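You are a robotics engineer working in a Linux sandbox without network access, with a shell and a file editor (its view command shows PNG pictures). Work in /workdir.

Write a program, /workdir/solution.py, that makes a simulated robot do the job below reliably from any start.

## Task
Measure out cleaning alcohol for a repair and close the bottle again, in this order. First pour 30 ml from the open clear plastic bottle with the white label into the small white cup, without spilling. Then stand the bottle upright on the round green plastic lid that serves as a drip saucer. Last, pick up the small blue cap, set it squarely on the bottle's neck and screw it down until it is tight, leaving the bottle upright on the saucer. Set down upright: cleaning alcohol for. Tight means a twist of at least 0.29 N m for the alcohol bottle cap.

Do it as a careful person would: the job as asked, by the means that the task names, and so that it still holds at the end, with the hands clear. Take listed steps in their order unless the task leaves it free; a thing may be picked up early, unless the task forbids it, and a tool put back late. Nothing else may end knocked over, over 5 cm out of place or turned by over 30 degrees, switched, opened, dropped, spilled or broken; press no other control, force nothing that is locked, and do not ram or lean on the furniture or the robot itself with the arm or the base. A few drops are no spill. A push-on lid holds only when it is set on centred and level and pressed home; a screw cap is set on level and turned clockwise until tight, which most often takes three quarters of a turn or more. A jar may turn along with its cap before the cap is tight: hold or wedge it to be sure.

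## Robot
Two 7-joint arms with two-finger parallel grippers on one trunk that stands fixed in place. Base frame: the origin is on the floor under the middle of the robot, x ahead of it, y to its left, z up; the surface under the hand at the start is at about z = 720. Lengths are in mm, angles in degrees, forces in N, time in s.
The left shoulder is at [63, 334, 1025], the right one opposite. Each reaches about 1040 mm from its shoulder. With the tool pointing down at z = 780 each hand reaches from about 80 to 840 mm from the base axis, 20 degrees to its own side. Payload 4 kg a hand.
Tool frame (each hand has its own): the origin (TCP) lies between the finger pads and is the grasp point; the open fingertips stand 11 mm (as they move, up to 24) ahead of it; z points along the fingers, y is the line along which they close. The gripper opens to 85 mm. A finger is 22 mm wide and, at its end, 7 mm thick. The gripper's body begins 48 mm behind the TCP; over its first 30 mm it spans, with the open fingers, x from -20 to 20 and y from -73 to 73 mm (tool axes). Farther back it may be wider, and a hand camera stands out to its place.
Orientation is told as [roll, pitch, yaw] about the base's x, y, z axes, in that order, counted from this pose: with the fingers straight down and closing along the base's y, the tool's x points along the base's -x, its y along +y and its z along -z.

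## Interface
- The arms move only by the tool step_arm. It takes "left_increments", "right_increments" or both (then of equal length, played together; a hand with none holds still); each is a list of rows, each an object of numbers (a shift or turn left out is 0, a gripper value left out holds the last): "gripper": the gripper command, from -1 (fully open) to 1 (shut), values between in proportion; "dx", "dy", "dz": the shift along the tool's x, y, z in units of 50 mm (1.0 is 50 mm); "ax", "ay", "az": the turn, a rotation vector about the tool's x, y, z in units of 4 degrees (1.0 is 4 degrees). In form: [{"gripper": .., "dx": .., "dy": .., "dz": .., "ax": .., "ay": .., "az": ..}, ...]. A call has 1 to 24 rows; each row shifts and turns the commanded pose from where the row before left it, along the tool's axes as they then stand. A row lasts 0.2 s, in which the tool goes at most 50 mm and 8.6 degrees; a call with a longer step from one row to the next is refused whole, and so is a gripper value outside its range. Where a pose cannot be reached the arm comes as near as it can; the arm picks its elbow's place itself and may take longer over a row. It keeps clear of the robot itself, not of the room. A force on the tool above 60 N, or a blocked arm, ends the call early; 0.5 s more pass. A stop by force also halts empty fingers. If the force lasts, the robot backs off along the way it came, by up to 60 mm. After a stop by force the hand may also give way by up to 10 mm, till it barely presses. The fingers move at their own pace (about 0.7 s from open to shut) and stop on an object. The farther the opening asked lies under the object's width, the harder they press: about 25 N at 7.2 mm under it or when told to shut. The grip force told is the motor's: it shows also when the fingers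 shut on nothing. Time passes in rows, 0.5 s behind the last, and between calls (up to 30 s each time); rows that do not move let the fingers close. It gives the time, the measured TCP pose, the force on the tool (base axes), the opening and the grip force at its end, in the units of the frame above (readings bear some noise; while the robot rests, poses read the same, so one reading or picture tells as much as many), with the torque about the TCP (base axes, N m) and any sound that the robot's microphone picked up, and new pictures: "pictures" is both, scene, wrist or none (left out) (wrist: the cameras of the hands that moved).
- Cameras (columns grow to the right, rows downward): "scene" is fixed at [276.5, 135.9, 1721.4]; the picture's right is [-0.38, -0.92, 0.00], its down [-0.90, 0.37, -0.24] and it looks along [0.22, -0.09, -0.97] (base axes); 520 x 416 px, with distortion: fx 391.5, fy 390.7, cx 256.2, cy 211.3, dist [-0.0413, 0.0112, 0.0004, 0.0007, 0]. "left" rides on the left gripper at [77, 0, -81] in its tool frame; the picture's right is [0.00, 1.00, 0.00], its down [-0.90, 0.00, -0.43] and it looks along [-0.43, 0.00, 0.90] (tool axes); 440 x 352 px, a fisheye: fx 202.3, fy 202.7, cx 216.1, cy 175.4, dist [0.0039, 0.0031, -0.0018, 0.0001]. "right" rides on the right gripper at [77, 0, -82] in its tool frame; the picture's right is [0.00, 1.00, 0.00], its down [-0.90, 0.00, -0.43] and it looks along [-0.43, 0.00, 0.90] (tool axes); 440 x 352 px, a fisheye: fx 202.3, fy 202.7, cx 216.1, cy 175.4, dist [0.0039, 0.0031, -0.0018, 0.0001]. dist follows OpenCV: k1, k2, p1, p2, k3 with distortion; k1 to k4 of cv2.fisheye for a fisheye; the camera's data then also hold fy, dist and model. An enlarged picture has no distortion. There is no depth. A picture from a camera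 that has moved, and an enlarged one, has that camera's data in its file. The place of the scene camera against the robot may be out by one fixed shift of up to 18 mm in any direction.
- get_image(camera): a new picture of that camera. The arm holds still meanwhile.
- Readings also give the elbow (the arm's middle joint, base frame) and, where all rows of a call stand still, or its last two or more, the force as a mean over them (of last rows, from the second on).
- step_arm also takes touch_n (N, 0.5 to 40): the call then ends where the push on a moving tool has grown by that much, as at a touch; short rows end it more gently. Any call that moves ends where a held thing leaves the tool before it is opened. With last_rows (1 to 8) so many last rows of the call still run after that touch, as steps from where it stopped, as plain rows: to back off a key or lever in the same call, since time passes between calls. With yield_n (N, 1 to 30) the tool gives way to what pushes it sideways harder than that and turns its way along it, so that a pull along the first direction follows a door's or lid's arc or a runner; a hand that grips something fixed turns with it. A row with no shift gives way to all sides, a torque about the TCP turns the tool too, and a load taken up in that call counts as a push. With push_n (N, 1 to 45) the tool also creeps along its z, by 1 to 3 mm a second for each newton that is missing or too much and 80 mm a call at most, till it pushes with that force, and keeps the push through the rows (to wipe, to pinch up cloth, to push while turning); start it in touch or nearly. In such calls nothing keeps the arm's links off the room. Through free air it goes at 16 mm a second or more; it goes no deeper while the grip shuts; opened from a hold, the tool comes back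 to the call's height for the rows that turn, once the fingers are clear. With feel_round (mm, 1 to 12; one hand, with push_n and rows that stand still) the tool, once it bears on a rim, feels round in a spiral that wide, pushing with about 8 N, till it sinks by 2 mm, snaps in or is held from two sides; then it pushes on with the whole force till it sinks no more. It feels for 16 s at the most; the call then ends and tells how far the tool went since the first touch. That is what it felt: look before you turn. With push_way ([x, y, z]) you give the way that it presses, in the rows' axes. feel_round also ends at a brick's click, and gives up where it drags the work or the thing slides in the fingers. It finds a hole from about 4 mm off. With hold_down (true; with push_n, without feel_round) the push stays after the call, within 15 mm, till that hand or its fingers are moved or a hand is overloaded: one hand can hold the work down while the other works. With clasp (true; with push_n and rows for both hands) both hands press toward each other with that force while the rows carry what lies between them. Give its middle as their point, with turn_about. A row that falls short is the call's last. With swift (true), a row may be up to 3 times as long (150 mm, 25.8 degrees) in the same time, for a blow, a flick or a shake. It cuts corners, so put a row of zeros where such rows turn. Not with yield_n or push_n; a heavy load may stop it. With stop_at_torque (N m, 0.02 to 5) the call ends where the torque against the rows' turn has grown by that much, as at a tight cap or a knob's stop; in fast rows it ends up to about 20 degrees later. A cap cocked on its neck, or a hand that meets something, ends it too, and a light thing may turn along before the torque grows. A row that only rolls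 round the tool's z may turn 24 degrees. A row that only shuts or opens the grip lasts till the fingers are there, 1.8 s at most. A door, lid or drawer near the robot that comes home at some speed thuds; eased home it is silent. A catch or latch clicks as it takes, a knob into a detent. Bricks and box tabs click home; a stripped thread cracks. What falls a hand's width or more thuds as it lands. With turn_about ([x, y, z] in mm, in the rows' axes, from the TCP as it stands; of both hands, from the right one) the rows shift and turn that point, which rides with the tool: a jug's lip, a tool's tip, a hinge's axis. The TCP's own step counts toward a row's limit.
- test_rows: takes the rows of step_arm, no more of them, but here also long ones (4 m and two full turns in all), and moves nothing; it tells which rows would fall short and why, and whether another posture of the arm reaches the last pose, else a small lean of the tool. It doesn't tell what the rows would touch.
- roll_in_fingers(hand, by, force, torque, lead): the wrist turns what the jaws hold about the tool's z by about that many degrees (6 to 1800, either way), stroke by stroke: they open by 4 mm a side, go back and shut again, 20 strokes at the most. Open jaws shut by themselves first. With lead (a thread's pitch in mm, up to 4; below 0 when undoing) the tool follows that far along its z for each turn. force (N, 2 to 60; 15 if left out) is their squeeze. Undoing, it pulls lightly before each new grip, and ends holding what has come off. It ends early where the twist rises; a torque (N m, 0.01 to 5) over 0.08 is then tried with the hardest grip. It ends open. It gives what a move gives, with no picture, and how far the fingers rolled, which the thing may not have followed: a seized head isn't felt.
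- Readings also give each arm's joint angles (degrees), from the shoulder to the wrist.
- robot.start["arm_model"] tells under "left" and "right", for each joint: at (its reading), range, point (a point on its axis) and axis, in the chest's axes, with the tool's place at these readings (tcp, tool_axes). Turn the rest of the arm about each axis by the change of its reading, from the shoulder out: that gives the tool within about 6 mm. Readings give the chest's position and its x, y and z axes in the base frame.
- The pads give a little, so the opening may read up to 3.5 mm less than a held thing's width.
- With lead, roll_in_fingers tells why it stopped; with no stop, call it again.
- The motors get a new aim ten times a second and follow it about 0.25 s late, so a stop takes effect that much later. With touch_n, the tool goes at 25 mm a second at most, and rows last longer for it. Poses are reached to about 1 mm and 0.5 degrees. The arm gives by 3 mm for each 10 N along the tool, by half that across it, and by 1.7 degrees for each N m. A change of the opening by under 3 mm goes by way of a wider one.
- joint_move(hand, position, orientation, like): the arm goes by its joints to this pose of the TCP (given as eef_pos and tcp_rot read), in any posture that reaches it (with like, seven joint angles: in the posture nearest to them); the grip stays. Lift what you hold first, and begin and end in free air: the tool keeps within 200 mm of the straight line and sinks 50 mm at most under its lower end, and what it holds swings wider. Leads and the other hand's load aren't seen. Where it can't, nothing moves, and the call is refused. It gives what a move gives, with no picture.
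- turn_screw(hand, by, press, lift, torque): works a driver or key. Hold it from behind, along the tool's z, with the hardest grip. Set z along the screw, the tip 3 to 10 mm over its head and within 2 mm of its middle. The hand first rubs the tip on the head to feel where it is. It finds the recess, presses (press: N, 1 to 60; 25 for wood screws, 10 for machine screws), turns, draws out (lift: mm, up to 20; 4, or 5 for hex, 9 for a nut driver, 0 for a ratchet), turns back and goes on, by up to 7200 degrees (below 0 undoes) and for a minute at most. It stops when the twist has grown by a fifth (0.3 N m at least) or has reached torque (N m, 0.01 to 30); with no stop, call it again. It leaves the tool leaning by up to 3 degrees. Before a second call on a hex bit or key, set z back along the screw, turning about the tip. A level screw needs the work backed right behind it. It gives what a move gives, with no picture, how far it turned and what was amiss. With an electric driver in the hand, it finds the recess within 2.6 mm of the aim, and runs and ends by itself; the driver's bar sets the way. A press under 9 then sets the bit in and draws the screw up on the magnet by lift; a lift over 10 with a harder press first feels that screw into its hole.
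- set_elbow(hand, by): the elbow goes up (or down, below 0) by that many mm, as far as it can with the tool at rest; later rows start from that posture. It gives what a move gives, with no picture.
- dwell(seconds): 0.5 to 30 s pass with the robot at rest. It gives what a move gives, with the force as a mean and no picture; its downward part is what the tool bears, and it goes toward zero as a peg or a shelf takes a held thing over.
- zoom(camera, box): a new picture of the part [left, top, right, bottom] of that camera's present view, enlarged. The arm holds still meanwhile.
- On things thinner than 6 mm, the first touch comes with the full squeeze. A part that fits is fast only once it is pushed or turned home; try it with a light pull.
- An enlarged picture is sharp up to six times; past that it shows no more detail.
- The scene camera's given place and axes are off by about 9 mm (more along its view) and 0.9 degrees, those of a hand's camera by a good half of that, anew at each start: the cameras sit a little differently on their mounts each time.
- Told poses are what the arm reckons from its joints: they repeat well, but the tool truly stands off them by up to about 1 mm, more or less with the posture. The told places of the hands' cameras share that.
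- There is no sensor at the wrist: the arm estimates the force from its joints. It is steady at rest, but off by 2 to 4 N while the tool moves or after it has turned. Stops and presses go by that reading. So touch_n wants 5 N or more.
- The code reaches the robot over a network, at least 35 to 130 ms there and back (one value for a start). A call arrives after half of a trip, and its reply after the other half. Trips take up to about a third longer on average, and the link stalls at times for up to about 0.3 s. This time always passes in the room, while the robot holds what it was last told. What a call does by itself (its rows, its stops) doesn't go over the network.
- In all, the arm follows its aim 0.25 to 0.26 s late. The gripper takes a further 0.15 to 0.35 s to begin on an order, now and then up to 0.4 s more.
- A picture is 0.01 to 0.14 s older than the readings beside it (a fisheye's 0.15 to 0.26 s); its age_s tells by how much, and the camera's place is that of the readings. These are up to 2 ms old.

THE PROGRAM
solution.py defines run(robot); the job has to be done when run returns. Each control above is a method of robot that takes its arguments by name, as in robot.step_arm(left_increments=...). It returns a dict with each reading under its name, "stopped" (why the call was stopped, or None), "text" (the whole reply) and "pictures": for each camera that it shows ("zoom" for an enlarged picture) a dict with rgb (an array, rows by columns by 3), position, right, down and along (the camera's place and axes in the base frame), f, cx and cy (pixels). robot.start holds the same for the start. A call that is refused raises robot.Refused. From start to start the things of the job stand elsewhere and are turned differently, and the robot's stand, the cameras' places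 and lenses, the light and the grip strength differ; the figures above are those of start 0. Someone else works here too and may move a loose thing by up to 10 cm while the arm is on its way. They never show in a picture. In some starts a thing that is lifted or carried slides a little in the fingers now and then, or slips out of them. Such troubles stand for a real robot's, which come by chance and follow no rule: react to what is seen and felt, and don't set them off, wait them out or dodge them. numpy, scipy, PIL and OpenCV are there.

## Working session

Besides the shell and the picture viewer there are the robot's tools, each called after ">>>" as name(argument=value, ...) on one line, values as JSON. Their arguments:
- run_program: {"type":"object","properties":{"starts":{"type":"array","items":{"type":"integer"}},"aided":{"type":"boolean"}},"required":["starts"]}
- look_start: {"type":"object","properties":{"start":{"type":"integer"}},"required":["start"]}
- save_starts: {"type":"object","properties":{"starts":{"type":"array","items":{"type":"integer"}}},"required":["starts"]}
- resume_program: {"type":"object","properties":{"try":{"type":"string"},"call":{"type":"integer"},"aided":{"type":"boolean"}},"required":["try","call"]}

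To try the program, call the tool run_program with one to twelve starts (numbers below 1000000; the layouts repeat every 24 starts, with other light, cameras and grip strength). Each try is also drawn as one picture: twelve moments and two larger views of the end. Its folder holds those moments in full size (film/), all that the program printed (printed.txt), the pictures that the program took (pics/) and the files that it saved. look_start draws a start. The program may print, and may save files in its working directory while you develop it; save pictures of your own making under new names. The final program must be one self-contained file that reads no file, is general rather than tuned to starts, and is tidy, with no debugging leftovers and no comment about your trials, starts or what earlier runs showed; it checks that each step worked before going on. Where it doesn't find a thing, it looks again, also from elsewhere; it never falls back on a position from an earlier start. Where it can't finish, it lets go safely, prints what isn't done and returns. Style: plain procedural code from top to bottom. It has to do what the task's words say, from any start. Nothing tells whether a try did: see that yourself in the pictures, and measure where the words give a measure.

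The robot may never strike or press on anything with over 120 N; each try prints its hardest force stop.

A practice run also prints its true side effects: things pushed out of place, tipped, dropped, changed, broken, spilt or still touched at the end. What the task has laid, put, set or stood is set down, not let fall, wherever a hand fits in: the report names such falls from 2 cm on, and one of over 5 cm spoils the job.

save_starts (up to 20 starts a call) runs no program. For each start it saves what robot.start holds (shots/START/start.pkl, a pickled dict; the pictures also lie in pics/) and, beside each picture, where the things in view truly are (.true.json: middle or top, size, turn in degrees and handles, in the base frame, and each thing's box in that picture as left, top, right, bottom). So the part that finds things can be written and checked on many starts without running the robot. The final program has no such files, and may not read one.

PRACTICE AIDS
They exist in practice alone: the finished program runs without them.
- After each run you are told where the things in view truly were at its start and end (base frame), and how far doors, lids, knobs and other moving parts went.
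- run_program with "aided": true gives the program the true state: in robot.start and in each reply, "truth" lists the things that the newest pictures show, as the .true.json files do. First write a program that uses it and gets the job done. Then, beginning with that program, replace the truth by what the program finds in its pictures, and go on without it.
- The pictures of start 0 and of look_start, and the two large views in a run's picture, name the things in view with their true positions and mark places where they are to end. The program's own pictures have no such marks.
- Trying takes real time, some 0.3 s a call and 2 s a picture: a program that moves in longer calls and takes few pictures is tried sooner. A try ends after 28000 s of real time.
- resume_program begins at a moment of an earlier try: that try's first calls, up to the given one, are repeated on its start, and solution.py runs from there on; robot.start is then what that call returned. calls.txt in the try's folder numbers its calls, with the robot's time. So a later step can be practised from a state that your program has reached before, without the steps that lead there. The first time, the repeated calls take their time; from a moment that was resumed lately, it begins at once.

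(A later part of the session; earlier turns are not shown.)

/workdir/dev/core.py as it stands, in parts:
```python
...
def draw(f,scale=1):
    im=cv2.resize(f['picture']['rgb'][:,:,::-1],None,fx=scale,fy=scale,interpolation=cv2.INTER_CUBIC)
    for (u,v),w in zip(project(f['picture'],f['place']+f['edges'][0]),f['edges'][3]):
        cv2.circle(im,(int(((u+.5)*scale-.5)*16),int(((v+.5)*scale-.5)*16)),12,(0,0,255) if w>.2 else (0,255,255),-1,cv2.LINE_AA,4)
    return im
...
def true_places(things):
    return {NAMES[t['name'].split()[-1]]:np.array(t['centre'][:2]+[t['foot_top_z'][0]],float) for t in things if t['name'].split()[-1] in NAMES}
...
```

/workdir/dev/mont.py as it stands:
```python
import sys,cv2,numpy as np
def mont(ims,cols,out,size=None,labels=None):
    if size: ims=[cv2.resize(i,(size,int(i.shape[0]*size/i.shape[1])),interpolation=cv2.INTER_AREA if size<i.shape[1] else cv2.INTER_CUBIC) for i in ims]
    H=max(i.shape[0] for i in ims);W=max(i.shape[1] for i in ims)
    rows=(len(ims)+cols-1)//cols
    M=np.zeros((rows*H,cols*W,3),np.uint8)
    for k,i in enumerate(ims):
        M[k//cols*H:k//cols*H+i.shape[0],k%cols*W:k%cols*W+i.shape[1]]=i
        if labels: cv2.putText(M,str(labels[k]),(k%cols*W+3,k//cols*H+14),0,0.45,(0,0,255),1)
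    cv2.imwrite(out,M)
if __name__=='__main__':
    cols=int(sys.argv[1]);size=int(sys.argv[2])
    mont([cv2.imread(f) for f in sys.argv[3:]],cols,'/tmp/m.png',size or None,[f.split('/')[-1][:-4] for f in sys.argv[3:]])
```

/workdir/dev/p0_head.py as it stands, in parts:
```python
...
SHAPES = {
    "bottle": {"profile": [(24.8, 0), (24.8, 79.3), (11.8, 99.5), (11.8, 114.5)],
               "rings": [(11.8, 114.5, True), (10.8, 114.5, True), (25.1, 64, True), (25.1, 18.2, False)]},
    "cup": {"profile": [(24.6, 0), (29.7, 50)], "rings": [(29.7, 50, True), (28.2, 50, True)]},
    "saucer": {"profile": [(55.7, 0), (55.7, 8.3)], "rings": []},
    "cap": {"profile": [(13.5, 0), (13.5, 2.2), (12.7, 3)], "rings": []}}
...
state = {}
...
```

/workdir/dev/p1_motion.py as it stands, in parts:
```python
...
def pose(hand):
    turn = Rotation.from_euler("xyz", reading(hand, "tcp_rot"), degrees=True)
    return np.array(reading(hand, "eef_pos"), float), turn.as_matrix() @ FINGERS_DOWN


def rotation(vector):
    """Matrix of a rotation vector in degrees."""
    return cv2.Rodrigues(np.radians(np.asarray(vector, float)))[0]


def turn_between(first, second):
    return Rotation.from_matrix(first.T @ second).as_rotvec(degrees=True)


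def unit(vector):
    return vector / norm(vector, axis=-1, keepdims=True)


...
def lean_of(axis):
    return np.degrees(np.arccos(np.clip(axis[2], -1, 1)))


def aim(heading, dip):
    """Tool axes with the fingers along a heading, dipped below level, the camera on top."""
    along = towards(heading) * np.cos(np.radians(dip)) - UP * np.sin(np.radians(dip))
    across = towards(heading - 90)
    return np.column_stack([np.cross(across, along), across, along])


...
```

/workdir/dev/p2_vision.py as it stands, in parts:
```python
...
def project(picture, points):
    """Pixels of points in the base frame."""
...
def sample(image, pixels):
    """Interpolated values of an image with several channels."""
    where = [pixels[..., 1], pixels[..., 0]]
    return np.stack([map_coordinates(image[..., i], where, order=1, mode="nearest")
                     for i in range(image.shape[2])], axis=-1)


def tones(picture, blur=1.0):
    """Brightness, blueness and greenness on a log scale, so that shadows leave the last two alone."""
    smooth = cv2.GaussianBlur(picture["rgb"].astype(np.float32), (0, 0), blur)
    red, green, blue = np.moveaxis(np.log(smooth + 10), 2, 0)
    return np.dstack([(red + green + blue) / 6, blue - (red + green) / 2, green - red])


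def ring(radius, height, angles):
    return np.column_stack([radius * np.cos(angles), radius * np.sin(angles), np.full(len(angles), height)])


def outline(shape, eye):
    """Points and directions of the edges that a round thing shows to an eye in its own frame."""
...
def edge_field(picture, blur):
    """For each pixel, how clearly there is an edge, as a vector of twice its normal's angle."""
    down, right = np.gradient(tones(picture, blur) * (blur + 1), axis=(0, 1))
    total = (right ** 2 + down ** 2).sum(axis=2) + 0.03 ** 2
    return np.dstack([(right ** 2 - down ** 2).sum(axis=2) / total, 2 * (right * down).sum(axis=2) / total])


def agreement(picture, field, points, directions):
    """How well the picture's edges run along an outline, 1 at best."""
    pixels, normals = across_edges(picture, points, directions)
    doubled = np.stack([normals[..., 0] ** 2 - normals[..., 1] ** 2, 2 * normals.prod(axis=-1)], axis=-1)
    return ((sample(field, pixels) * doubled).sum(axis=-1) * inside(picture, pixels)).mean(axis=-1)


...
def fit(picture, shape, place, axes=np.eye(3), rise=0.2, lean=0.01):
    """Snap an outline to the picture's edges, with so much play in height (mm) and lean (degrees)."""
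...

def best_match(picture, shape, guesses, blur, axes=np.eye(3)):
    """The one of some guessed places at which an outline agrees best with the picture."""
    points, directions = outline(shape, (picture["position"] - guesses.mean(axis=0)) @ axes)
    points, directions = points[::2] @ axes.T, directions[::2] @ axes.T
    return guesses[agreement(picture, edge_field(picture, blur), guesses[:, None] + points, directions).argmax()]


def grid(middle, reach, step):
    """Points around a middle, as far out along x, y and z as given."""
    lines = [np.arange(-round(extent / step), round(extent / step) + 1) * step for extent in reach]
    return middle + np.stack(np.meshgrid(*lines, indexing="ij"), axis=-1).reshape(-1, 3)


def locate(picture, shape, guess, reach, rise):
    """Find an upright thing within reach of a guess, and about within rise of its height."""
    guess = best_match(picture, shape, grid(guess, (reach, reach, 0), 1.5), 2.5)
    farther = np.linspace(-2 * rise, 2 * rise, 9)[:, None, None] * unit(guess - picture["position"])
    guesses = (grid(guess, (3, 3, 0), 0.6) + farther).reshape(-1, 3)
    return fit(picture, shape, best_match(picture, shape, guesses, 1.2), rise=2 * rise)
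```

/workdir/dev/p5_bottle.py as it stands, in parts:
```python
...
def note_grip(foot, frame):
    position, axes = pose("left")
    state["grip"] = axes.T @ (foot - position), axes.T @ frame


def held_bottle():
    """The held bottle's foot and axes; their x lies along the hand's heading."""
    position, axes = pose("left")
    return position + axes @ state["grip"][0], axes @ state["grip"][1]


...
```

```bash
cd /workdir; sed -n '/MOUNT/,$p' runs/015_start3/log.txt | cut -c1-200; sed -n '/MOUNT/,$p' runs/015_start0/log.txt | cut -c1-200 | grep -v "fit "; cat > /tmp/a.py <<'E'
exec(open('/workdir/dev/core.py').read())
ims=[]
for s in (3,0):
    L=pickle.load(open(f'runs/015_start{s}/log.pkl','rb'))
    H=[x for x in L if x['kind']=='held']
    ims+=[draw(x['f']) for x in H[:2]+H[3::2]][:6]
    P=[x for x in L if x['kind']=='pour']
    ims+=[x['pic']['rgb'][20:330,60:370,::-1] for x in P[::2]]+[draw([x for x in L if x['kind']=='cup'][-1]['f'])]
mont(ims,6,'/tmp/m.png',330)
E
python3 /tmp/a.py
```

```text
[33 57s] MOUNT left [-2.5  1.3  6.8] [-6.3  4.4 -0.6] 0.1s
[33 57s] >> take_bottle
[33 57s] >> come_near left bottle 3
[37 67s]   fit bottle 0.65 [ 404.4 -211.1  721. ] d=283 from guess [0.9 2.1] ERR [-0.6  0.9  1. ]
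[39 68s]   fit bottle 0.64 [ 404.  -212.3  719.5] d=285 from guess [-0.4 -1.2] ERR [-1.  -0.3 -0.5]
[41 70s]   fit bottle 0.64 [ 404.  -212.4  719.5] d=285 from guess [-0. -0.] ERR [-1.  -0.4 -0.5]
[44 72s]   fit bottle 0.64 [ 404.1 -211.5  719.2] d=190 from guess [0.2 0.9] ERR [-0.9  0.5 -0.8]
[46 73s]   fit bottle 0.64 [ 404.4 -211.9  719.8] d=190 from guess [ 0.3 -0.4] ERR [-0.6  0.1 -0.2]
[49 75s]   fit bottle 0.61 [ 404.8 -212.   719.8] d=155 from guess [ 0.4 -0.2] ERR [-0.2 -0.  -0.2]
[51 76s]   fit bottle 0.61 [ 405.2 -211.7  720.4] d=154 from guess [0.4 0.3] ERR [0.2 0.3 0.4]
[56 81s] >> carry the cup
[63 91s] heading -77.32976550351769 62
[64 91s]   fit cup 0.57 [550.  177.9 720.6] d=210 from guess [-0.4  1. ] ERR [-2.   1.9  0.6]
[66 93s]   fit cup 0.57 [550.2 177.7 720. ] d=210 from guess [ 0.1 -0.2] ERR [-1.8  1.7 -0. ]
[72 103s] tilt 80 79.75753167229276 [2.6, 67.1, 25.1, 79.9, 121.9, -98.5, -103.4]
[79 112s]   fit cup 0.58 [551.6 176.5 718.6] d=213 from guess [ 1.5 -1.2] ERR [-0.4  0.5 -1.4]
[81 116s] grip [-48.9   0.   18.9] [-0.3  3.1  0. ]
[86 127s] tilt 82 81.89148534938779 [3.2, 68.0, 24.9, 77.2, 123.2, -100.4, -107.3]
[93 136s]   fit cup 0.56 [551.6 176.4 719. ] d=211 from guess [ 0.  -0.1] ERR [-0.4  0.4 -1. ]
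[95 140s] grip [-48.3  -0.6  18.3] [-0.7  3.2  0. ]
[100 151s] tilt 84 83.71826190835117 [3.1, 68.6, 24.6, 76.0, 123.7, -101.7, -109.8]
[107 160s]   fit cup 0.56 [550.2 177.4 719.9] d=208 from guess [-1.4  1. ] ERR [-1.8  1.4 -0.1]
[109 164s] grip [-47.   -1.2  19.4] [-1.   4.2  0. ]
[114 176s] tilt 86 85.58789831334678 [3.5, 69.3, 25.1, 74.2, 124.5, -103.6, -112.2]
[121 185s]   fit cup 0.57 [549.8 177.5 719.9] d=210 from guess [-0.4  0.1] ERR [-2.2  1.5 -0.1]
[123 189s] grip [-46.2  -1.7  20.4] [-1.2  5.3  0. ]
[128 201s] tilt 88 87.61607341275122 [3.3, 70.0, 24.5, 71.8, 125.6, -105.4, -115.6]
[135 210s]   fit cup 0.56 [550.1 177.4 719.9] d=209 from guess [ 0.3 -0.1] ERR [-1.9  1.4 -0.1]
[137 215s] grip [-46.6  -2.   19. ] [-1.4  4.5  0. ]
[137 215s] END {'bottle': array([459., 190., 718.]), 'bottle_': (-24.0, 8), 'cup': array([552., 176., 720.]), 'cup_': (-50.0, 0), 'saucer': array([602.,  36., 720.]), 'saucer_': (-139.0, 0), 'cap': ar
[30 54s] MOUNT left [ 1.2 -0.2  3.4] [0.6 8.  2. ] 0.1s
[30 54s] >> take_bottle
[30 54s] >> come_near left bottle 3
[55 78s] >> carry the cup
[60 85s] heading -23.631061213938064 -62
[73 99s] tilt 80 79.72560737915904 [24.0, 56.1, 10.3, 126.0, -29.5, -57.5, 77.5]
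[82 111s] grip [-51.4   0.7  17.3] [ 0.1  0.4 -0. ]
[87 121s] tilt 82 81.99332913794075 [25.7, 56.2, 11.1, 125.6, -32.2, -56.7, 79.8]
[96 133s] grip [-51.3   0.6  18.4] [ 0.2  0.6 -0. ]
[101 144s] tilt 84 83.96280823393174 [27.3, 56.1, 12.3, 125.3, -33.8, -55.8, 81.7]
[110 156s] grip [-50.8   0.5  22.1] [ 0.   4.5 -0.1]
[115 168s] tilt 86 86.06035158418682 [35.3, 57.4, 18.6, 122.4, -42.7, -49.5, 84.4]
[124 180s] grip [-51.5   0.8  23.5] [ 0.1  5.  -0.1]
[129 192s] tilt 88 87.88782954307298 [37.9, 58.0, 20.1, 121.5, -46.6, -48.5, 87.1]
[138 204s] grip [-51.1   0.9  23.2] [ 0.2  5.1 -0.1]
[138 204s] END {'bottle': array([644., 338., 737.]), 'bottle_': (80.0, 0), 'cup': array([651., 241., 720.]), 'cup_': (-153.0, 0), 'saucer': array([748.,  26., 720.]), 'saucer_': (176.0, 0), 'cap': arr
```

View /tmp/m.png

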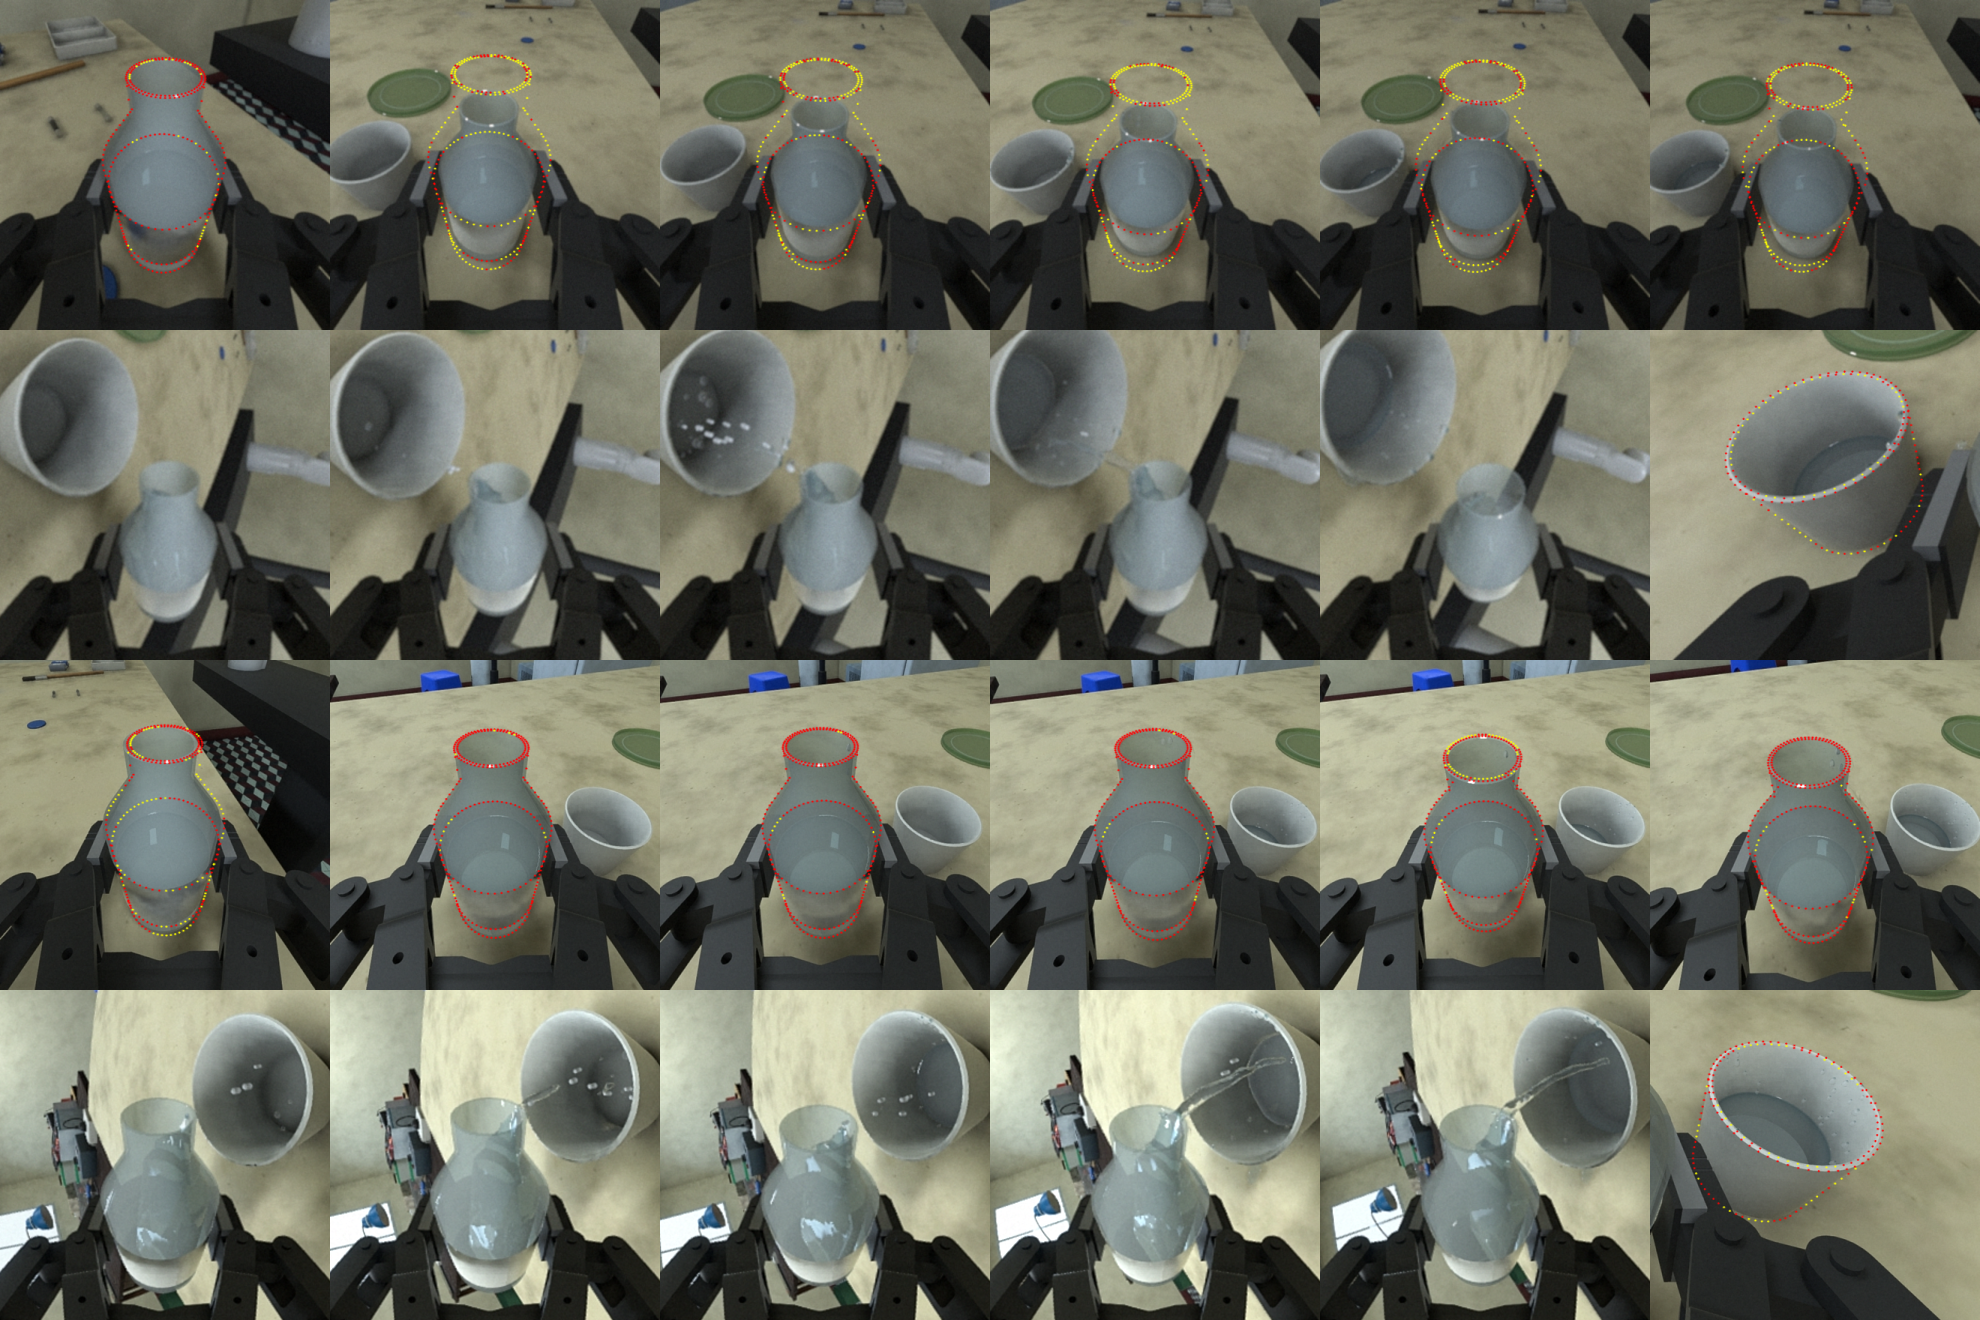

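```bash
cd /workdir; python3 - <<'E'
s=open('dev/p2_vision.py').read()
a=s.index('def best_match'); b=s.index('def grid')
s=s[:a]+'''def best_match(picture, field, shape, guesses, axes=np.eye(3)):
    """Score and place of the guess at which an outline agrees best with the picture."""
    points, directions = outline(shape, (picture["position"] - guesses.mean(axis=0)) @ axes)
    every = len(points) // 60 + 1
    scores = agreement(picture, field, guesses[:, None] + points[::every] @ axes.T, directions[::every] @ axes.T)
    return scores.max(), guesses[scores.argmax()], axes


'''+s[b:]
a=s.index('def locate')
s=s[:a]+'''def locate(picture, shape, guess, reach, rise):
    """Find an upright thing within reach of a guess, and about within rise of its height."""
    guess = best_match(picture, edge_field(picture, 2.5), shape, grid(guess, (reach, reach, 0), 1.5))[1]
    farther = np.linspace(-2 * rise, 2 * rise, 9)[:, None, None] * unit(guess - picture["position"])
    guesses = (grid(guess, (3, 3, 0), 0.6) + farther).reshape(-1, 3)
    return fit(picture, shape, best_match(picture, edge_field(picture, 1.2), shape, guesses)[1], rise=2 * rise)


def locate_in_fingers(picture, shape, foot, frame, tool, reach, swings):
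    """Find a held thing that may have slid over the pads and swung about the line between them."""
    top = shape["profile"][-1][1]
    for blur, step in ((3.0, 1.5), (1.5, 0.5)):
        field = edge_field(picture, blur)
        tops = foot + frame[:, 2] * top + grid(np.zeros(3), reach, step) @ tool.T
        frames = [rotation(tool[:, 1] * angle) @ frame for angle in swings]
        _, foot, frame = max((best_match(picture, field, shape, tops - axes[:, 2] * top, axes) for axes in frames),
                             key=lambda match: match[0])
        reach, swings = (1.5, 1, 1.5), (-2, -1, 0, 1, 2)
    return fit(picture, shape, foot, frame, rise=20, lean=5)


'''
open('dev/p2_vision.py','w').write(s)
E
cat > /tmp/a.py <<'E'
exec(open('/workdir/dev/core.py').read())
ims=[];OUT=[]
for s in (3,0,5):
    L=pickle.load(open(f'runs/015_start{s}/log.pkl','rb'))
    state['grip']=(aim(0,15).T@[3,0,-55],aim(0,15).T)
    for x in L:
        if x['kind']!='held': continue
        state['now']=x['now']; p=x['f']['picture']; t0=time.time()
        f=locate_in_fingers(p,SHAPES['bottle'],*held_bottle(),pose('left')[1],(15,0,18),range(-15,16,3)); t=time.time()-t0
        note_grip(f['place'],f['axes']); x['f']=f; x['s']=s; OUT.append(x)
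        eye=p['position']-f['place']; b=np.arctan2(eye[1],eye[0])+np.pi+np.linspace(-1,1,60)
        zs=np.arange(15,62,.25)
        pts=f['place']+zs[:,None,None]*f['axes'][:,2]+ring(23.3,0,b)
        v=sample(tones(p,.7),project(p,pts)); sl=np.mean(np.clip(np.gradient(v,axis=0)*4,-.02,.02),axis=1); m=norm(sl,axis=1)
        pk=sorted([(round(m[i]*1000),zs[i]) for i in range(1,len(zs)-1) if m[i]>m[i-1] and m[i]>m[i+1]])[::-1][:3]
        print(s,x['tilt'],'%.0fs'%x['now']['clock'],'%.2f'%f['score'],'tcp in bottle',-state['grip'][1].T@state['grip'][0],'turn',turn_between(aim(0,15).T,state['grip'][1]),'true tilt',x['truth']['bottle_'][1],'lean %.1f'%lean_of(f['axes'][:,2]),'%.1fs'%t,[(a,float(b)) for a,b in pk])
        if s==3: ims.append(draw(f))
pickle.dump(OUT,open('/tmp/held.pkl','wb'))
mont(ims,6,'/tmp/m.png',330)
E
python3 /tmp/a.py
```

```text
3 0 81s 0.59 tcp in bottle [-2.43  0.43 54.45] turn [-0.11 -1.32  0.  ] true tilt 0 lean 1.2 0.3s [(12, 52.75), (5, 49.5), (4, 42.75)]
3 0 93s 0.65 tcp in bottle [-12.33   0.03  74.28] turn [ 0.18 -1.29  0.  ] true tilt 0 lean 0.4 0.3s [(10, 53.0), (3, 60.75), (3, 59.0)]
3 80 112s 0.65 tcp in bottle [-12.29   0.52  74.13] turn [ 0.22 -1.36  0.  ] true tilt 0 lean 0.3 0.4s [(10, 53.0), (6, 55.0), (4, 49.75)]
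3 80 116s 0.65 tcp in bottle [-12.5    0.66  74.44] turn [ 0.03 -1.09 -0.  ] true tilt 0 lean 0.0 0.2s [(8, 53.0), (5, 55.75), (4, 48.25)]
3 82 136s 0.62 tcp in bottle [-13.23   0.28  75.11] turn [ 0.34 -3.31  0.  ] true tilt 2 lean 0.7 0.2s [(10, 54.25), (4, 60.5), (4, 59.0)]
3 82 140s 0.65 tcp in bottle [-12.82   0.13  74.61] turn [ 0.52 -4.98  0.  ] true tilt 2 lean 2.4 0.2s [(7, 52.5), (6, 55.0), (4, 60.0)]
3 84 160s 0.65 tcp in bottle [-13.11   0.49  74.12] turn [ 0.33 -4.79 -0.01] true tilt 1 lean 1.7 0.2s [(7, 49.0), (5, 51.5), (5, 44.5)]
3 84 164s 0.65 tcp in bottle [-13.12   0.38  74.06] turn [ 0.39 -4.7  -0.01] true tilt 1 lean 1.6 0.2s [(8, 49.0), (5, 51.5), (4, 59.5)]
3 86 185s 0.65 tcp in bottle [-12.51   0.42  75.03] turn [ 0.15 -7.2   0.01] true tilt 3 lean 3.7 0.2s [(6, 39.0), (5, 41.0), (4, 60.75)]
3 86 189s 0.65 tcp in bottle [-12.46   0.44  75.17] turn [ 0.02 -7.03  0.02] true tilt 3 lean 3.5 0.2s [(6, 39.5), (5, 60.25), (3, 57.0)]
3 88 210s 0.61 tcp in bottle [-12.61   0.45  72.36] turn [  0.07 -12.43   0.03] true tilt 8 lean 7.6 0.2s [(6, 42.75), (6, 39.25), (5, 58.0)]
3 88 215s 0.65 tcp in bottle [-12.46   0.37  73.08] turn [  0.28 -12.84   0.02] true tilt 8 lean 8.1 0.2s [(6, 43.25), (5, 41.25), (5, 39.75)]
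0 0 78s 0.66 tcp in bottle [-3.07 -1.02 53.93] turn [-0.01 -0.52  0.  ] true tilt 0 lean 0.6 0.2s [(15, 53.25), (5, 51.25), (4, 55.0)]
0 0 89s 0.64 tcp in bottle [-3.14  0.48 54.34] turn [-0.17 -0.32  0.  ] true tilt 1 lean 0.2 0.2s [(19, 53.25), (14, 54.75), (6, 51.0)]
0 80 107s 0.64 tcp in bottle [-3.06  0.42 54.16] turn [-0.12 -0.37 -0.  ] true tilt 0 lean 0.4 0.2s [(19, 53.25), (14, 54.75), (6, 51.25)]
0 80 111s 0.64 tcp in bottle [-3.11  0.52 54.16] turn [-0.13 -0.36 -0.  ] true tilt 0 lean 0.4 0.2s [(19, 53.25), (14, 54.75), (6, 51.25)]
0 82 129s 0.65 tcp in bottle [-3.87  0.46 54.34] turn [-0.15 -0.55  0.  ] true tilt 0 lean 0.4 0.2s [(19, 48.75), (15, 50.25), (8, 46.75)]
0 82 133s 0.64 tcp in bottle [-3.88  0.47 54.29] turn [-0.15 -0.6   0.  ] true tilt 0 lean 0.5 0.2s [(18, 48.75), (15, 50.25), (6, 20.0)]
0 84 152s 0.66 tcp in bottle [-4.09  0.52 55.95] turn [-0.09 -5.08 -0.  ] true tilt 4 lean 4.3 0.2s [(16, 50.25), (16, 48.5), (6, 22.75)]
0 84 156s 0.66 tcp in bottle [-4.09  0.55 55.97] turn [-0.12 -5.09 -0.  ] true tilt 4 lean 4.3 0.2s [(17, 48.5), (14, 50.25), (6, 46.5)]
0 86 176s 0.67 tcp in bottle [-4.41  0.64 56.45] turn [-0.12 -5.01 -0.  ] true tilt 0 lean 0.3 0.2s [(14, 38.0), (11, 40.0), (7, 35.5)]
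0 86 180s 0.67 tcp in bottle [-4.4   0.67 56.45] turn [-0.13 -5.03 -0.  ] true tilt 0 lean 0.3 0.2s [(15, 38.25), (12, 40.0), (6, 35.75)]
0 88 200s 0.67 tcp in bottle [-4.19  0.67 55.93] turn [-0.13 -5.12 -0.  ] true tilt 0 lean 0.0 0.2s [(13, 32.25), (11, 34.5), (6, 30.0)]
0 88 204s 0.67 tcp in bottle [-4.21  0.67 55.94] turn [-0.19 -5.09 -0.01] true tilt 0 lean 0.1 0.2s [(15, 32.25), (11, 34.25), (6, 29.75)]
5 0 81s 0.63 tcp in bottle [-2.58  1.28 53.14] turn [-0.09 -0.23  0.  ] true tilt 0 lean 0.3 0.2s [(12, 52.75), (5, 49.75), (4, 54.5)]
5 0 92s 0.68 tcp in bottle [-2.02  0.62 54.52] turn [-0.02 -0.53  0.  ] true tilt 1 lean 0.7 0.2s [(14, 53.25), (11, 54.75), (5, 51.25)]
5 80 111s 0.67 tcp in bottle [-0.66  0.14 54.76] turn [ 0.05 -1.56  0.01] true tilt 1 lean 1.3 0.2s [(13, 53.0), (12, 54.75), (6, 42.0)]
5 80 115s 0.67 tcp in bottle [-0.7   0.16 54.95] turn [ 0.05 -1.5   0.02] true tilt 1 lean 1.3 0.2s [(16, 53.25), (12, 54.75), (6, 51.0)]
5 82 134s 0.67 tcp in bottle [-0.37  0.11 54.91] turn [ 0.02 -1.72  0.03] true tilt 0 lean 0.5 0.2s [(14, 49.25), (11, 51.0), (5, 46.75)]
5 82 139s 0.67 tcp in bottle [-0.29  0.15 54.91] turn [ 0.05 -1.74  0.03] true tilt 0 lean 0.5 0.2s [(16, 49.25), (12, 51.0), (5, 47.0)]
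5 84 158s 0.53 tcp in bottle [-0.44 -0.54 60.74] turn [ 0.42 -3.17  0.03] true tilt 2 lean 1.5 0.2s [(11, 45.25), (9, 47.0), (6, 42.25)]
5 84 163s 0.66 tcp in bottle [ 0.63  0.24 58.83] turn [ 0.06 -3.99  0.03] true tilt 2 lean 2.3 0.2s [(12, 44.5), (9, 46.5), (7, 42.0)]
5 86 183s 0.57 tcp in bottle [ 1.13  0.45 57.75] turn [-0.33 -4.87  0.02] true tilt 1 lean 1.0 0.2s [(11, 38.0), (9, 40.25), (5, 34.75)]
5 86 187s 0.54 tcp in bottle [ 1.73  0.67 56.59] turn [ 0.18 -5.15  0.04] true tilt 1 lean 1.1 0.2s [(12, 37.75), (12, 37.25), (9, 39.5)]
5 88 208s 0.65 tcp in bottle [ 0.64  0.6  58.43] turn [-0.   -4.01  0.03] true tilt 1 lean 0.1 0.2s [(13, 31.75), (9, 34.5), (4, 29.5)]
5 88 212s 0.65 tcp in bottle [ 0.67  0.62 58.36] turn [-0.01 -4.05  0.03] true tilt 1 lean 0.1 0.2s [(12, 31.75), (10, 34.0), (4, 19.5)]
```

```bash
cd /workdir; sed -n 50,72p runs/015_start3/calls.txt | cut -c1-260; cat > /tmp/b.py <<'E'
exec(open('/workdir/dev/core.py').read())
for x in pickle.load(open('/tmp/held.pkl','rb')):
    n=x['now']; print(x['s'],x['tilt'],x['truth']['bottle'],x['truth']['bottle_'],x['f']['place'],n['left_force'],n['left_opening'],n['left_grasp_force'])
E
python3 /tmp/b.py | awk 'NR<=12 || NR%4==0'
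```

```text
50 76.3 s dwell
51 76.4 s zoom
52 76.7 s test_rows
53 77.5 s step_arm
54 79.3 s step_arm
55 81.4 s step_arm
56 81.6 s zoom
57 82.1 s test_rows
58 82.2 s test_rows
59 83.7 s step_arm
60 83.8 s test_rows
61 89.2 s step_arm
62 89.3 s test_rows
63 91.3 s step_arm
64 91.5 s zoom
65 92.7 s dwell
66 92.8 s zoom
67 93.0 s zoom
68 93.3 s test_rows
69 97.0 s step_arm
70 97.1 s test_rows
71 99.5 s step_arm
72 99.6 s get_image
3 0 [ 405. -212.  720.] (-65.0, 0) [ 404.21 -212.21  720.91] [-2.2, -0.3, 4.8] 48.8 27.3
3 0 [460. 192. 720.] (-24.0, 0) [459.82 192.68 720.41] [-0.3, -0.3, 2.8] 49.2 27.9
3 80 [460. 193. 720.] (-23.0, 0) [460.   193.94 720.12] [-0.4, -0.6, 6.3] 48.8 28.0
3 80 [460. 193. 720.] (-23.0, 0) [459.69 193.99 719.76] [-0.2, -0.7, 6.4] 48.8 27.7
3 82 [461. 189. 720.] (-25.0, 2) [460.68 189.49 720.14] [-3.1, -0.3, 11.4] 48.8 27.9
3 82 [462. 189. 720.] (-25.0, 2) [461.85 187.75 721.09] [-2.5, -0.3, 11.0] 48.8 27.8
3 84 [462. 189. 720.] (-25.0, 1) [461.22 187.81 720.51] [-2.4, -0.8, 13.4] 48.8 27.4
3 84 [462. 189. 720.] (-25.0, 1) [461.82 188.08 720.54] [-1.9, -0.8, 13.0] 48.8 28.0
3 86 [459. 189. 719.] (-25.0, 3) [457.35 187.06 721.38] [-1.1, -1.8, 17.2] 48.8 27.7
3 86 [459. 190. 719.] (-25.0, 3) [458.02 187.53 721.39] [-0.6, -1.5, 16.4] 48.8 28.0
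3 88 [459. 190. 718.] (-24.0, 8) [458.39 183.26 723.73] [-2.6, -0.7, 13.6] 48.8 27.3
3 88 [459. 190. 718.] (-24.0, 8) [459.14 182.7  722.88] [-1.5, -0.8, 13.5] 48.8 28.0
0 80 [644. 337. 738.] (85.0, 0) [645.06 337.16 738.66] [0.4, 1.7, -0.4] 49.2 25.4
0 84 [644. 338. 735.] (80.0, 4) [648.45 336.4  737.99] [0.2, 2.4, 0.8] 48.5 23.4
0 88 [644. 338. 737.] (80.0, 0) [644.76 338.06 738.26] [-0.6, 3.1, 0.7] 48.5 23.3
5 80 [663. 416. 737.] (-35.0, 1) [663.51 415.84 737.98] [-1.5, -0.8, 0.4] 49.2 28.8
5 84 [664. 415. 732.] (-32.0, 2) [665.2  414.18 733.49] [-1.3, 0.5, 0.2] 48.4 27.4
5 88 [665. 415. 736.] (-32.0, 1) [663.8  414.66 737.44] [-0.2, -0.4, 0.3] 48.4 26.8
```

View /workdir/runs/015_start3/film.png

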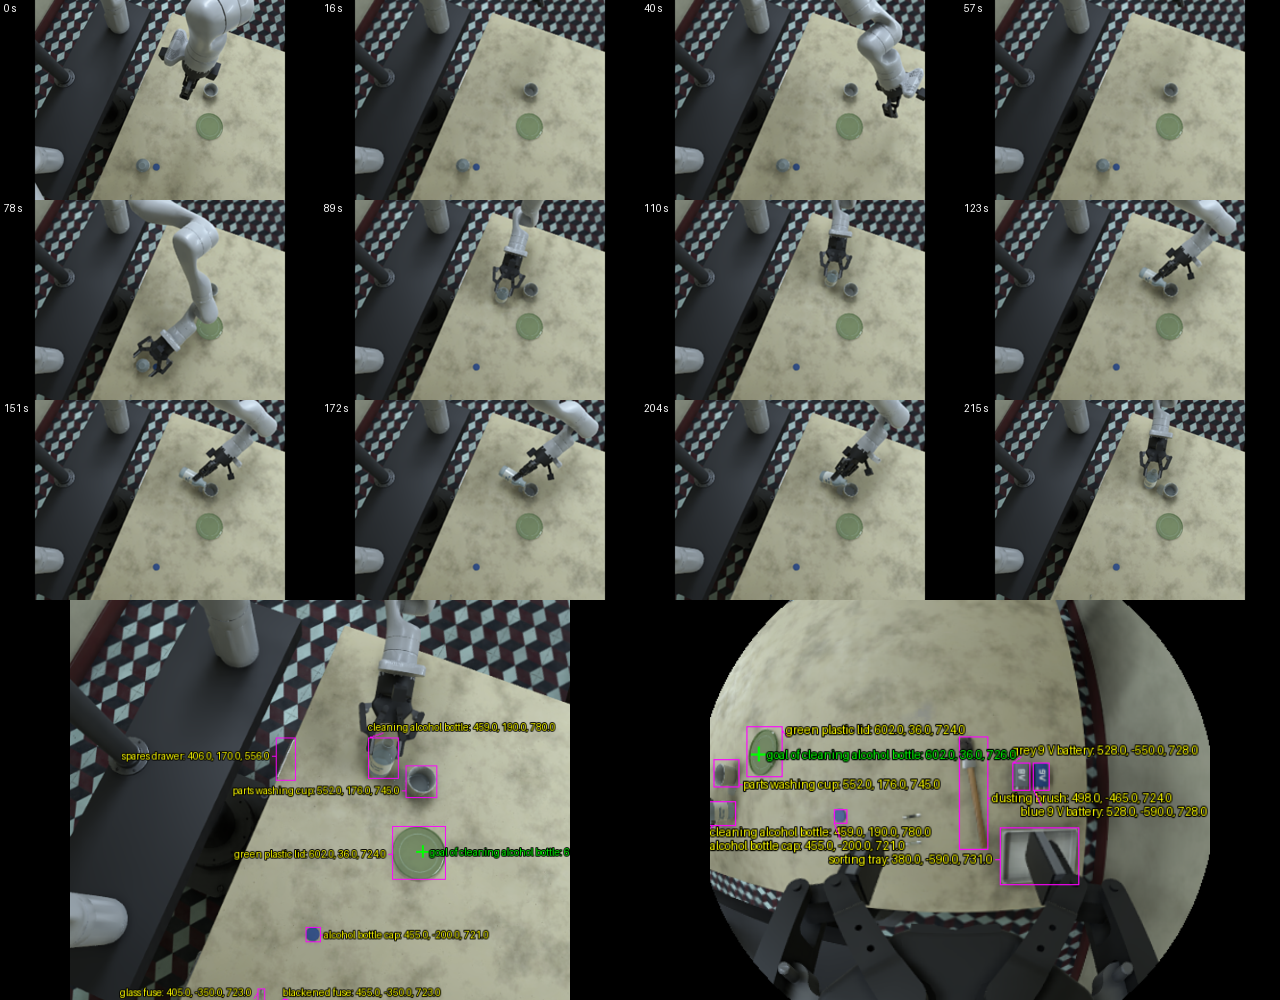

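```bash
cd /workdir; cat > /tmp/b.py <<'E'
exec(open('/workdir/dev/core.py').read())
for wall,floor in ((1,1),(1.3,2),(1.5,3)):
    zs=np.arange(floor,114.5,.1); r=np.interp(zs,[0,79.3,99.5,115],[24.8-wall,24.8-wall,10.8,10.8]); out=[]
    for t in (78,80,81,82,84,86,87,88,90):
        a=np.radians(t); x=10.8-(114.5-zs)/np.tan(a); u=np.clip(x/r,-1,1)
        V=(r*r*(np.arccos(u)-u*np.sqrt(1-u*u))).sum()*.1/1000; out.append('%d: %.1f ml L=%.1f'%(t,V,V*1000/np.pi/r[0]**2+floor))
    print(wall,floor,out)
ims=[]
for s in (0,5):
    L=pickle.load(open(f'runs/015_start{s}/log.pkl','rb'))
    for x in [x for x in L if x['kind']=='cup'][-5:]:
        f=x['f']; p=f['picture']; eye=p['position']-f['place']; b=np.arctan2(eye[1],eye[0])+np.pi+np.linspace(-.5,.5,40)
        zs=np.arange(-2,35,.25)
        pts=np.array([f['place']+ring(28.2-(50-z)*.102,z,b) for z in zs])
        v=sample(tones(p,.7),project(p,pts)); sl=np.mean(np.clip(np.gradient(v,axis=0)*4,-.04,.04),axis=1); m=norm(sl,axis=1)
        pk=sorted([(round(m[i]*1000),float(zs[i]),(sl[i]*1000).round().tolist()) for i in range(1,len(zs)-1) if m[i]>m[i-1] and m[i]>m[i+1]])[::-1][:4]
        print(s,f['place'],pk); ims.append(p['rgb'][:,:,::-1])
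mont(ims,5,'/tmp/m.png',380)
for z in (5,10,15,18,20,22): print(z,(np.pi*(28.2-(50-np.arange(2,z,.01))*.102)**2).sum()*.01/1000)
E
python3 /tmp/b.py
```

```text
1 1 ['78: 94.5 ml L=54.1', '80: 84.1 ml L=48.3', '81: 78.9 ml L=45.4', '82: 73.7 ml L=42.4', '84: 63.3 ml L=36.6', '86: 53.1 ml L=30.9', '87: 48.1 ml L=28.1', '88: 43.3 ml L=25.3', '90: 33.8 ml L=20.0']
1.3 2 ['78: 90.9 ml L=54.4', '80: 80.8 ml L=48.6', '81: 75.8 ml L=45.7', '82: 70.7 ml L=42.8', '84: 60.7 ml L=37.0', '86: 50.8 ml L=31.3', '87: 46.0 ml L=28.5', '88: 41.2 ml L=25.8', '90: 32.1 ml L=20.5']
1.5 3 ['78: 88.0 ml L=54.6', '80: 78.3 ml L=48.9', '81: 73.4 ml L=46.0', '82: 68.4 ml L=43.1', '84: 58.6 ml L=37.4', '86: 49.0 ml L=31.7', '87: 44.3 ml L=29.0', '88: 39.7 ml L=26.3', '90: 30.9 ml L=21.1']
0 [651.39 242.23 721.19] [(40, 1.0, [-40.0, -0.0, 6.0]), (14, 24.5, [14.0, 2.0, -2.0]), (13, 29.0, [13.0, -0.0, -1.0]), (11, 33.75, [11.0, 1.0, 0.0])]
0 [651.76 242.02 721.25] [(69, 6.25, [40.0, -40.0, -40.0]), (43, 2.5, [-40.0, 10.0, 10.0]), (37, 4.75, [-27.0, 14.0, 20.0]), (19, -0.75, [-13.0, 10.0, 10.0])]
0 [651.18 242.12 721.26] [(69, 6.5, [40.0, -39.0, -40.0]), (43, 2.75, [-39.0, 10.0, 14.0]), (34, 5.0, [-25.0, 14.0, 18.0]), (15, 25.5, [15.0, -0.0, -0.0])]
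0 [651.57 241.91 721.08] [(69, 17.0, [40.0, -40.0, -40.0]), (41, 15.5, [-32.0, 12.0, 22.0]), (37, 5.75, [-37.0, 1.0, 1.0]), (20, 13.75, [-14.0, 9.0, 11.0])]
0 [651.6  242.14 721.43] [(69, 22.5, [40.0, -40.0, -40.0]), (36, 21.0, [-26.0, 16.0, 19.0]), (35, 7.5, [-35.0, 2.0, 1.0]), (23, 19.5, [-12.0, 14.0, 15.0])]
5 [658.45 319.07 721.27] [(35, 1.25, [-35.0, -2.0, 2.0]), (17, -1.75, [-17.0, -3.0, 2.0]), (15, 33.25, [15.0, 1.0, -1.0]), (15, 22.75, [14.0, 0.0, 1.0])]
5 [658.55 319.02 721.1 ] [(67, 5.75, [40.0, -37.0, -40.0]), (44, 2.5, [-39.0, 12.0, 16.0]), (27, 4.0, [-23.0, 10.0, 10.0]), (13, 32.0, [12.0, -2.0, -3.0])]
5 [658.68 318.86 721.24] [(68, 10.75, [40.0, -38.0, -40.0]), (38, 3.75, [-37.0, 4.0, 4.0]), (32, 9.25, [-26.0, 10.0, 15.0]), (22, 8.25, [-13.0, 11.0, 15.0])]
5 [658.89 318.69 721.24] [(68, 17.0, [40.0, -38.0, -40.0]), (37, 15.5, [-27.0, 15.0, 20.0]), (37, 5.75, [-37.0, 3.0, -0.0]), (14, 31.0, [14.0, -2.0, 1.0])]
5 [659.19 317.54 720.55] [(68, 22.5, [40.0, -38.0, -40.0]), (37, 7.0, [-37.0, -1.0, -1.0]), (36, 20.75, [-22.0, 17.0, 22.0]), (15, 24.75, [15.0, 0.0, -2.0])]
5 5.18565162361035
10 14.13189524647653
15 23.4645842935636
18 29.25309077895853
20 33.191890047363536
22 37.19513539404132
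```

View /tmp/m.png

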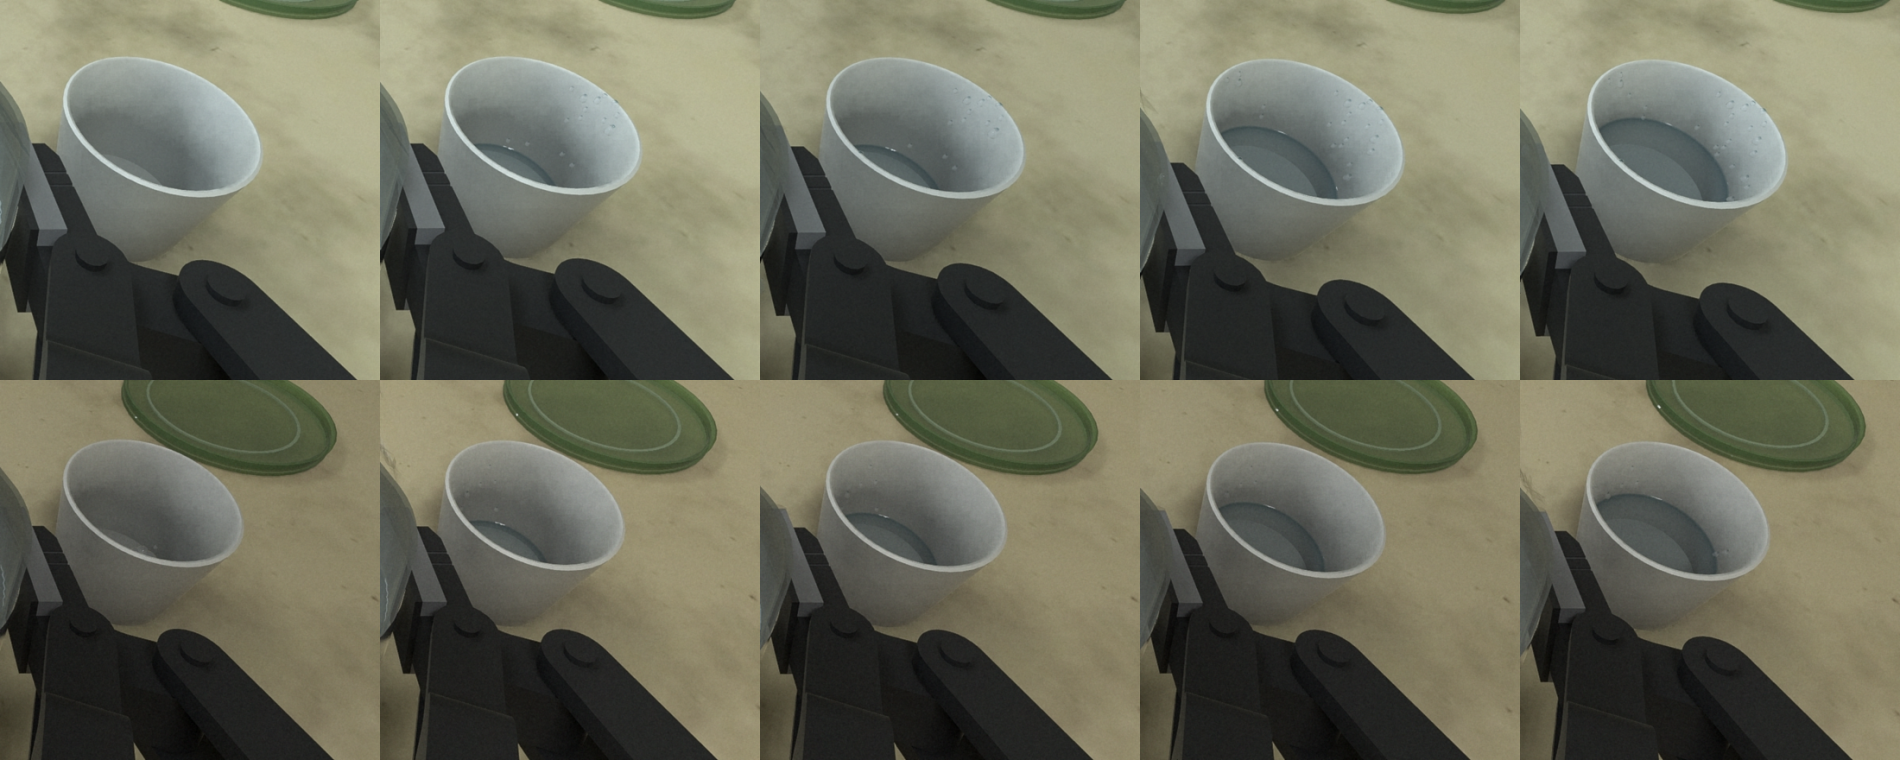

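```bash
cd /workdir; cat > /tmp/b.py <<'E'
exec(open('/workdir/dev/core.py').read())
ims=[]
for n in ('cap3','hover','hoverl','hoverl2'):
    d=pickle.load(open(f'runs/009_start0/{n}.pkl','rb')); ims.append(d['r']['pictures']['zoom']['rgb'][:,:,::-1]); print(n,true_places(d['r']['truth']),d['last']['right_eef_pos'],d['r']['pictures']['zoom']['position'])
fs=sorted(glob.glob('runs/011_start0/pics/*zoom.png')); print(fs)
ims+=[cv2.imread(f) for f in fs[-4:]]
mont(ims,4,'/tmp/m.png',440)
E
python3 /tmp/b.py
```

```text
cap3 {'bottle': array([665., 320., 754.]), 'cup': array([651., 241., 720.]), 'saucer': array([619.,  14., 720.]), 'cap': array([ 549., -106.,  752.])} [549.3, -105.7, 775.8] [618.3 -72.2 855.7]
hover {'bottle': array([618.,  13., 723.]), 'cup': array([651., 241., 720.]), 'saucer': array([619.,  14., 720.]), 'cap': array([618.,  14., 875.])} [617.8, 13.6, 898.9] [670.8 -40.6 979.5]
hoverl {'bottle': array([618.,  13., 723.]), 'cup': array([651., 241., 720.]), 'saucer': array([619.,  14., 720.]), 'cap': array([618.,  13., 874.])} [617.8, 13.6, 898.9] [561.5  69.5 863.3]
hoverl2 {'bottle': array([618.,  13., 723.]), 'cup': array([651., 241., 720.]), 'saucer': array([619.,  14., 720.]), 'cap': array([618.,  13., 853.])} [618.5, 12.1, 877.8] [561.5  69.5 863.3]
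['runs/011_start0/pics/149_zoom.png', 'runs/011_start0/pics/152_zoom.png', 'runs/011_start0/pics/156_zoom.png', 'runs/011_start0/pics/160_zoom.png', 'runs/011_start0/pics/164_zoom.png', 'runs/011_start0/pics/168_zoom.png', 'runs/011_start0/pics/172_zoom.png', 'runs/011_start0/pics/175_zoom.png', 'runs/011_start0/pics/178_zoom.png']
```

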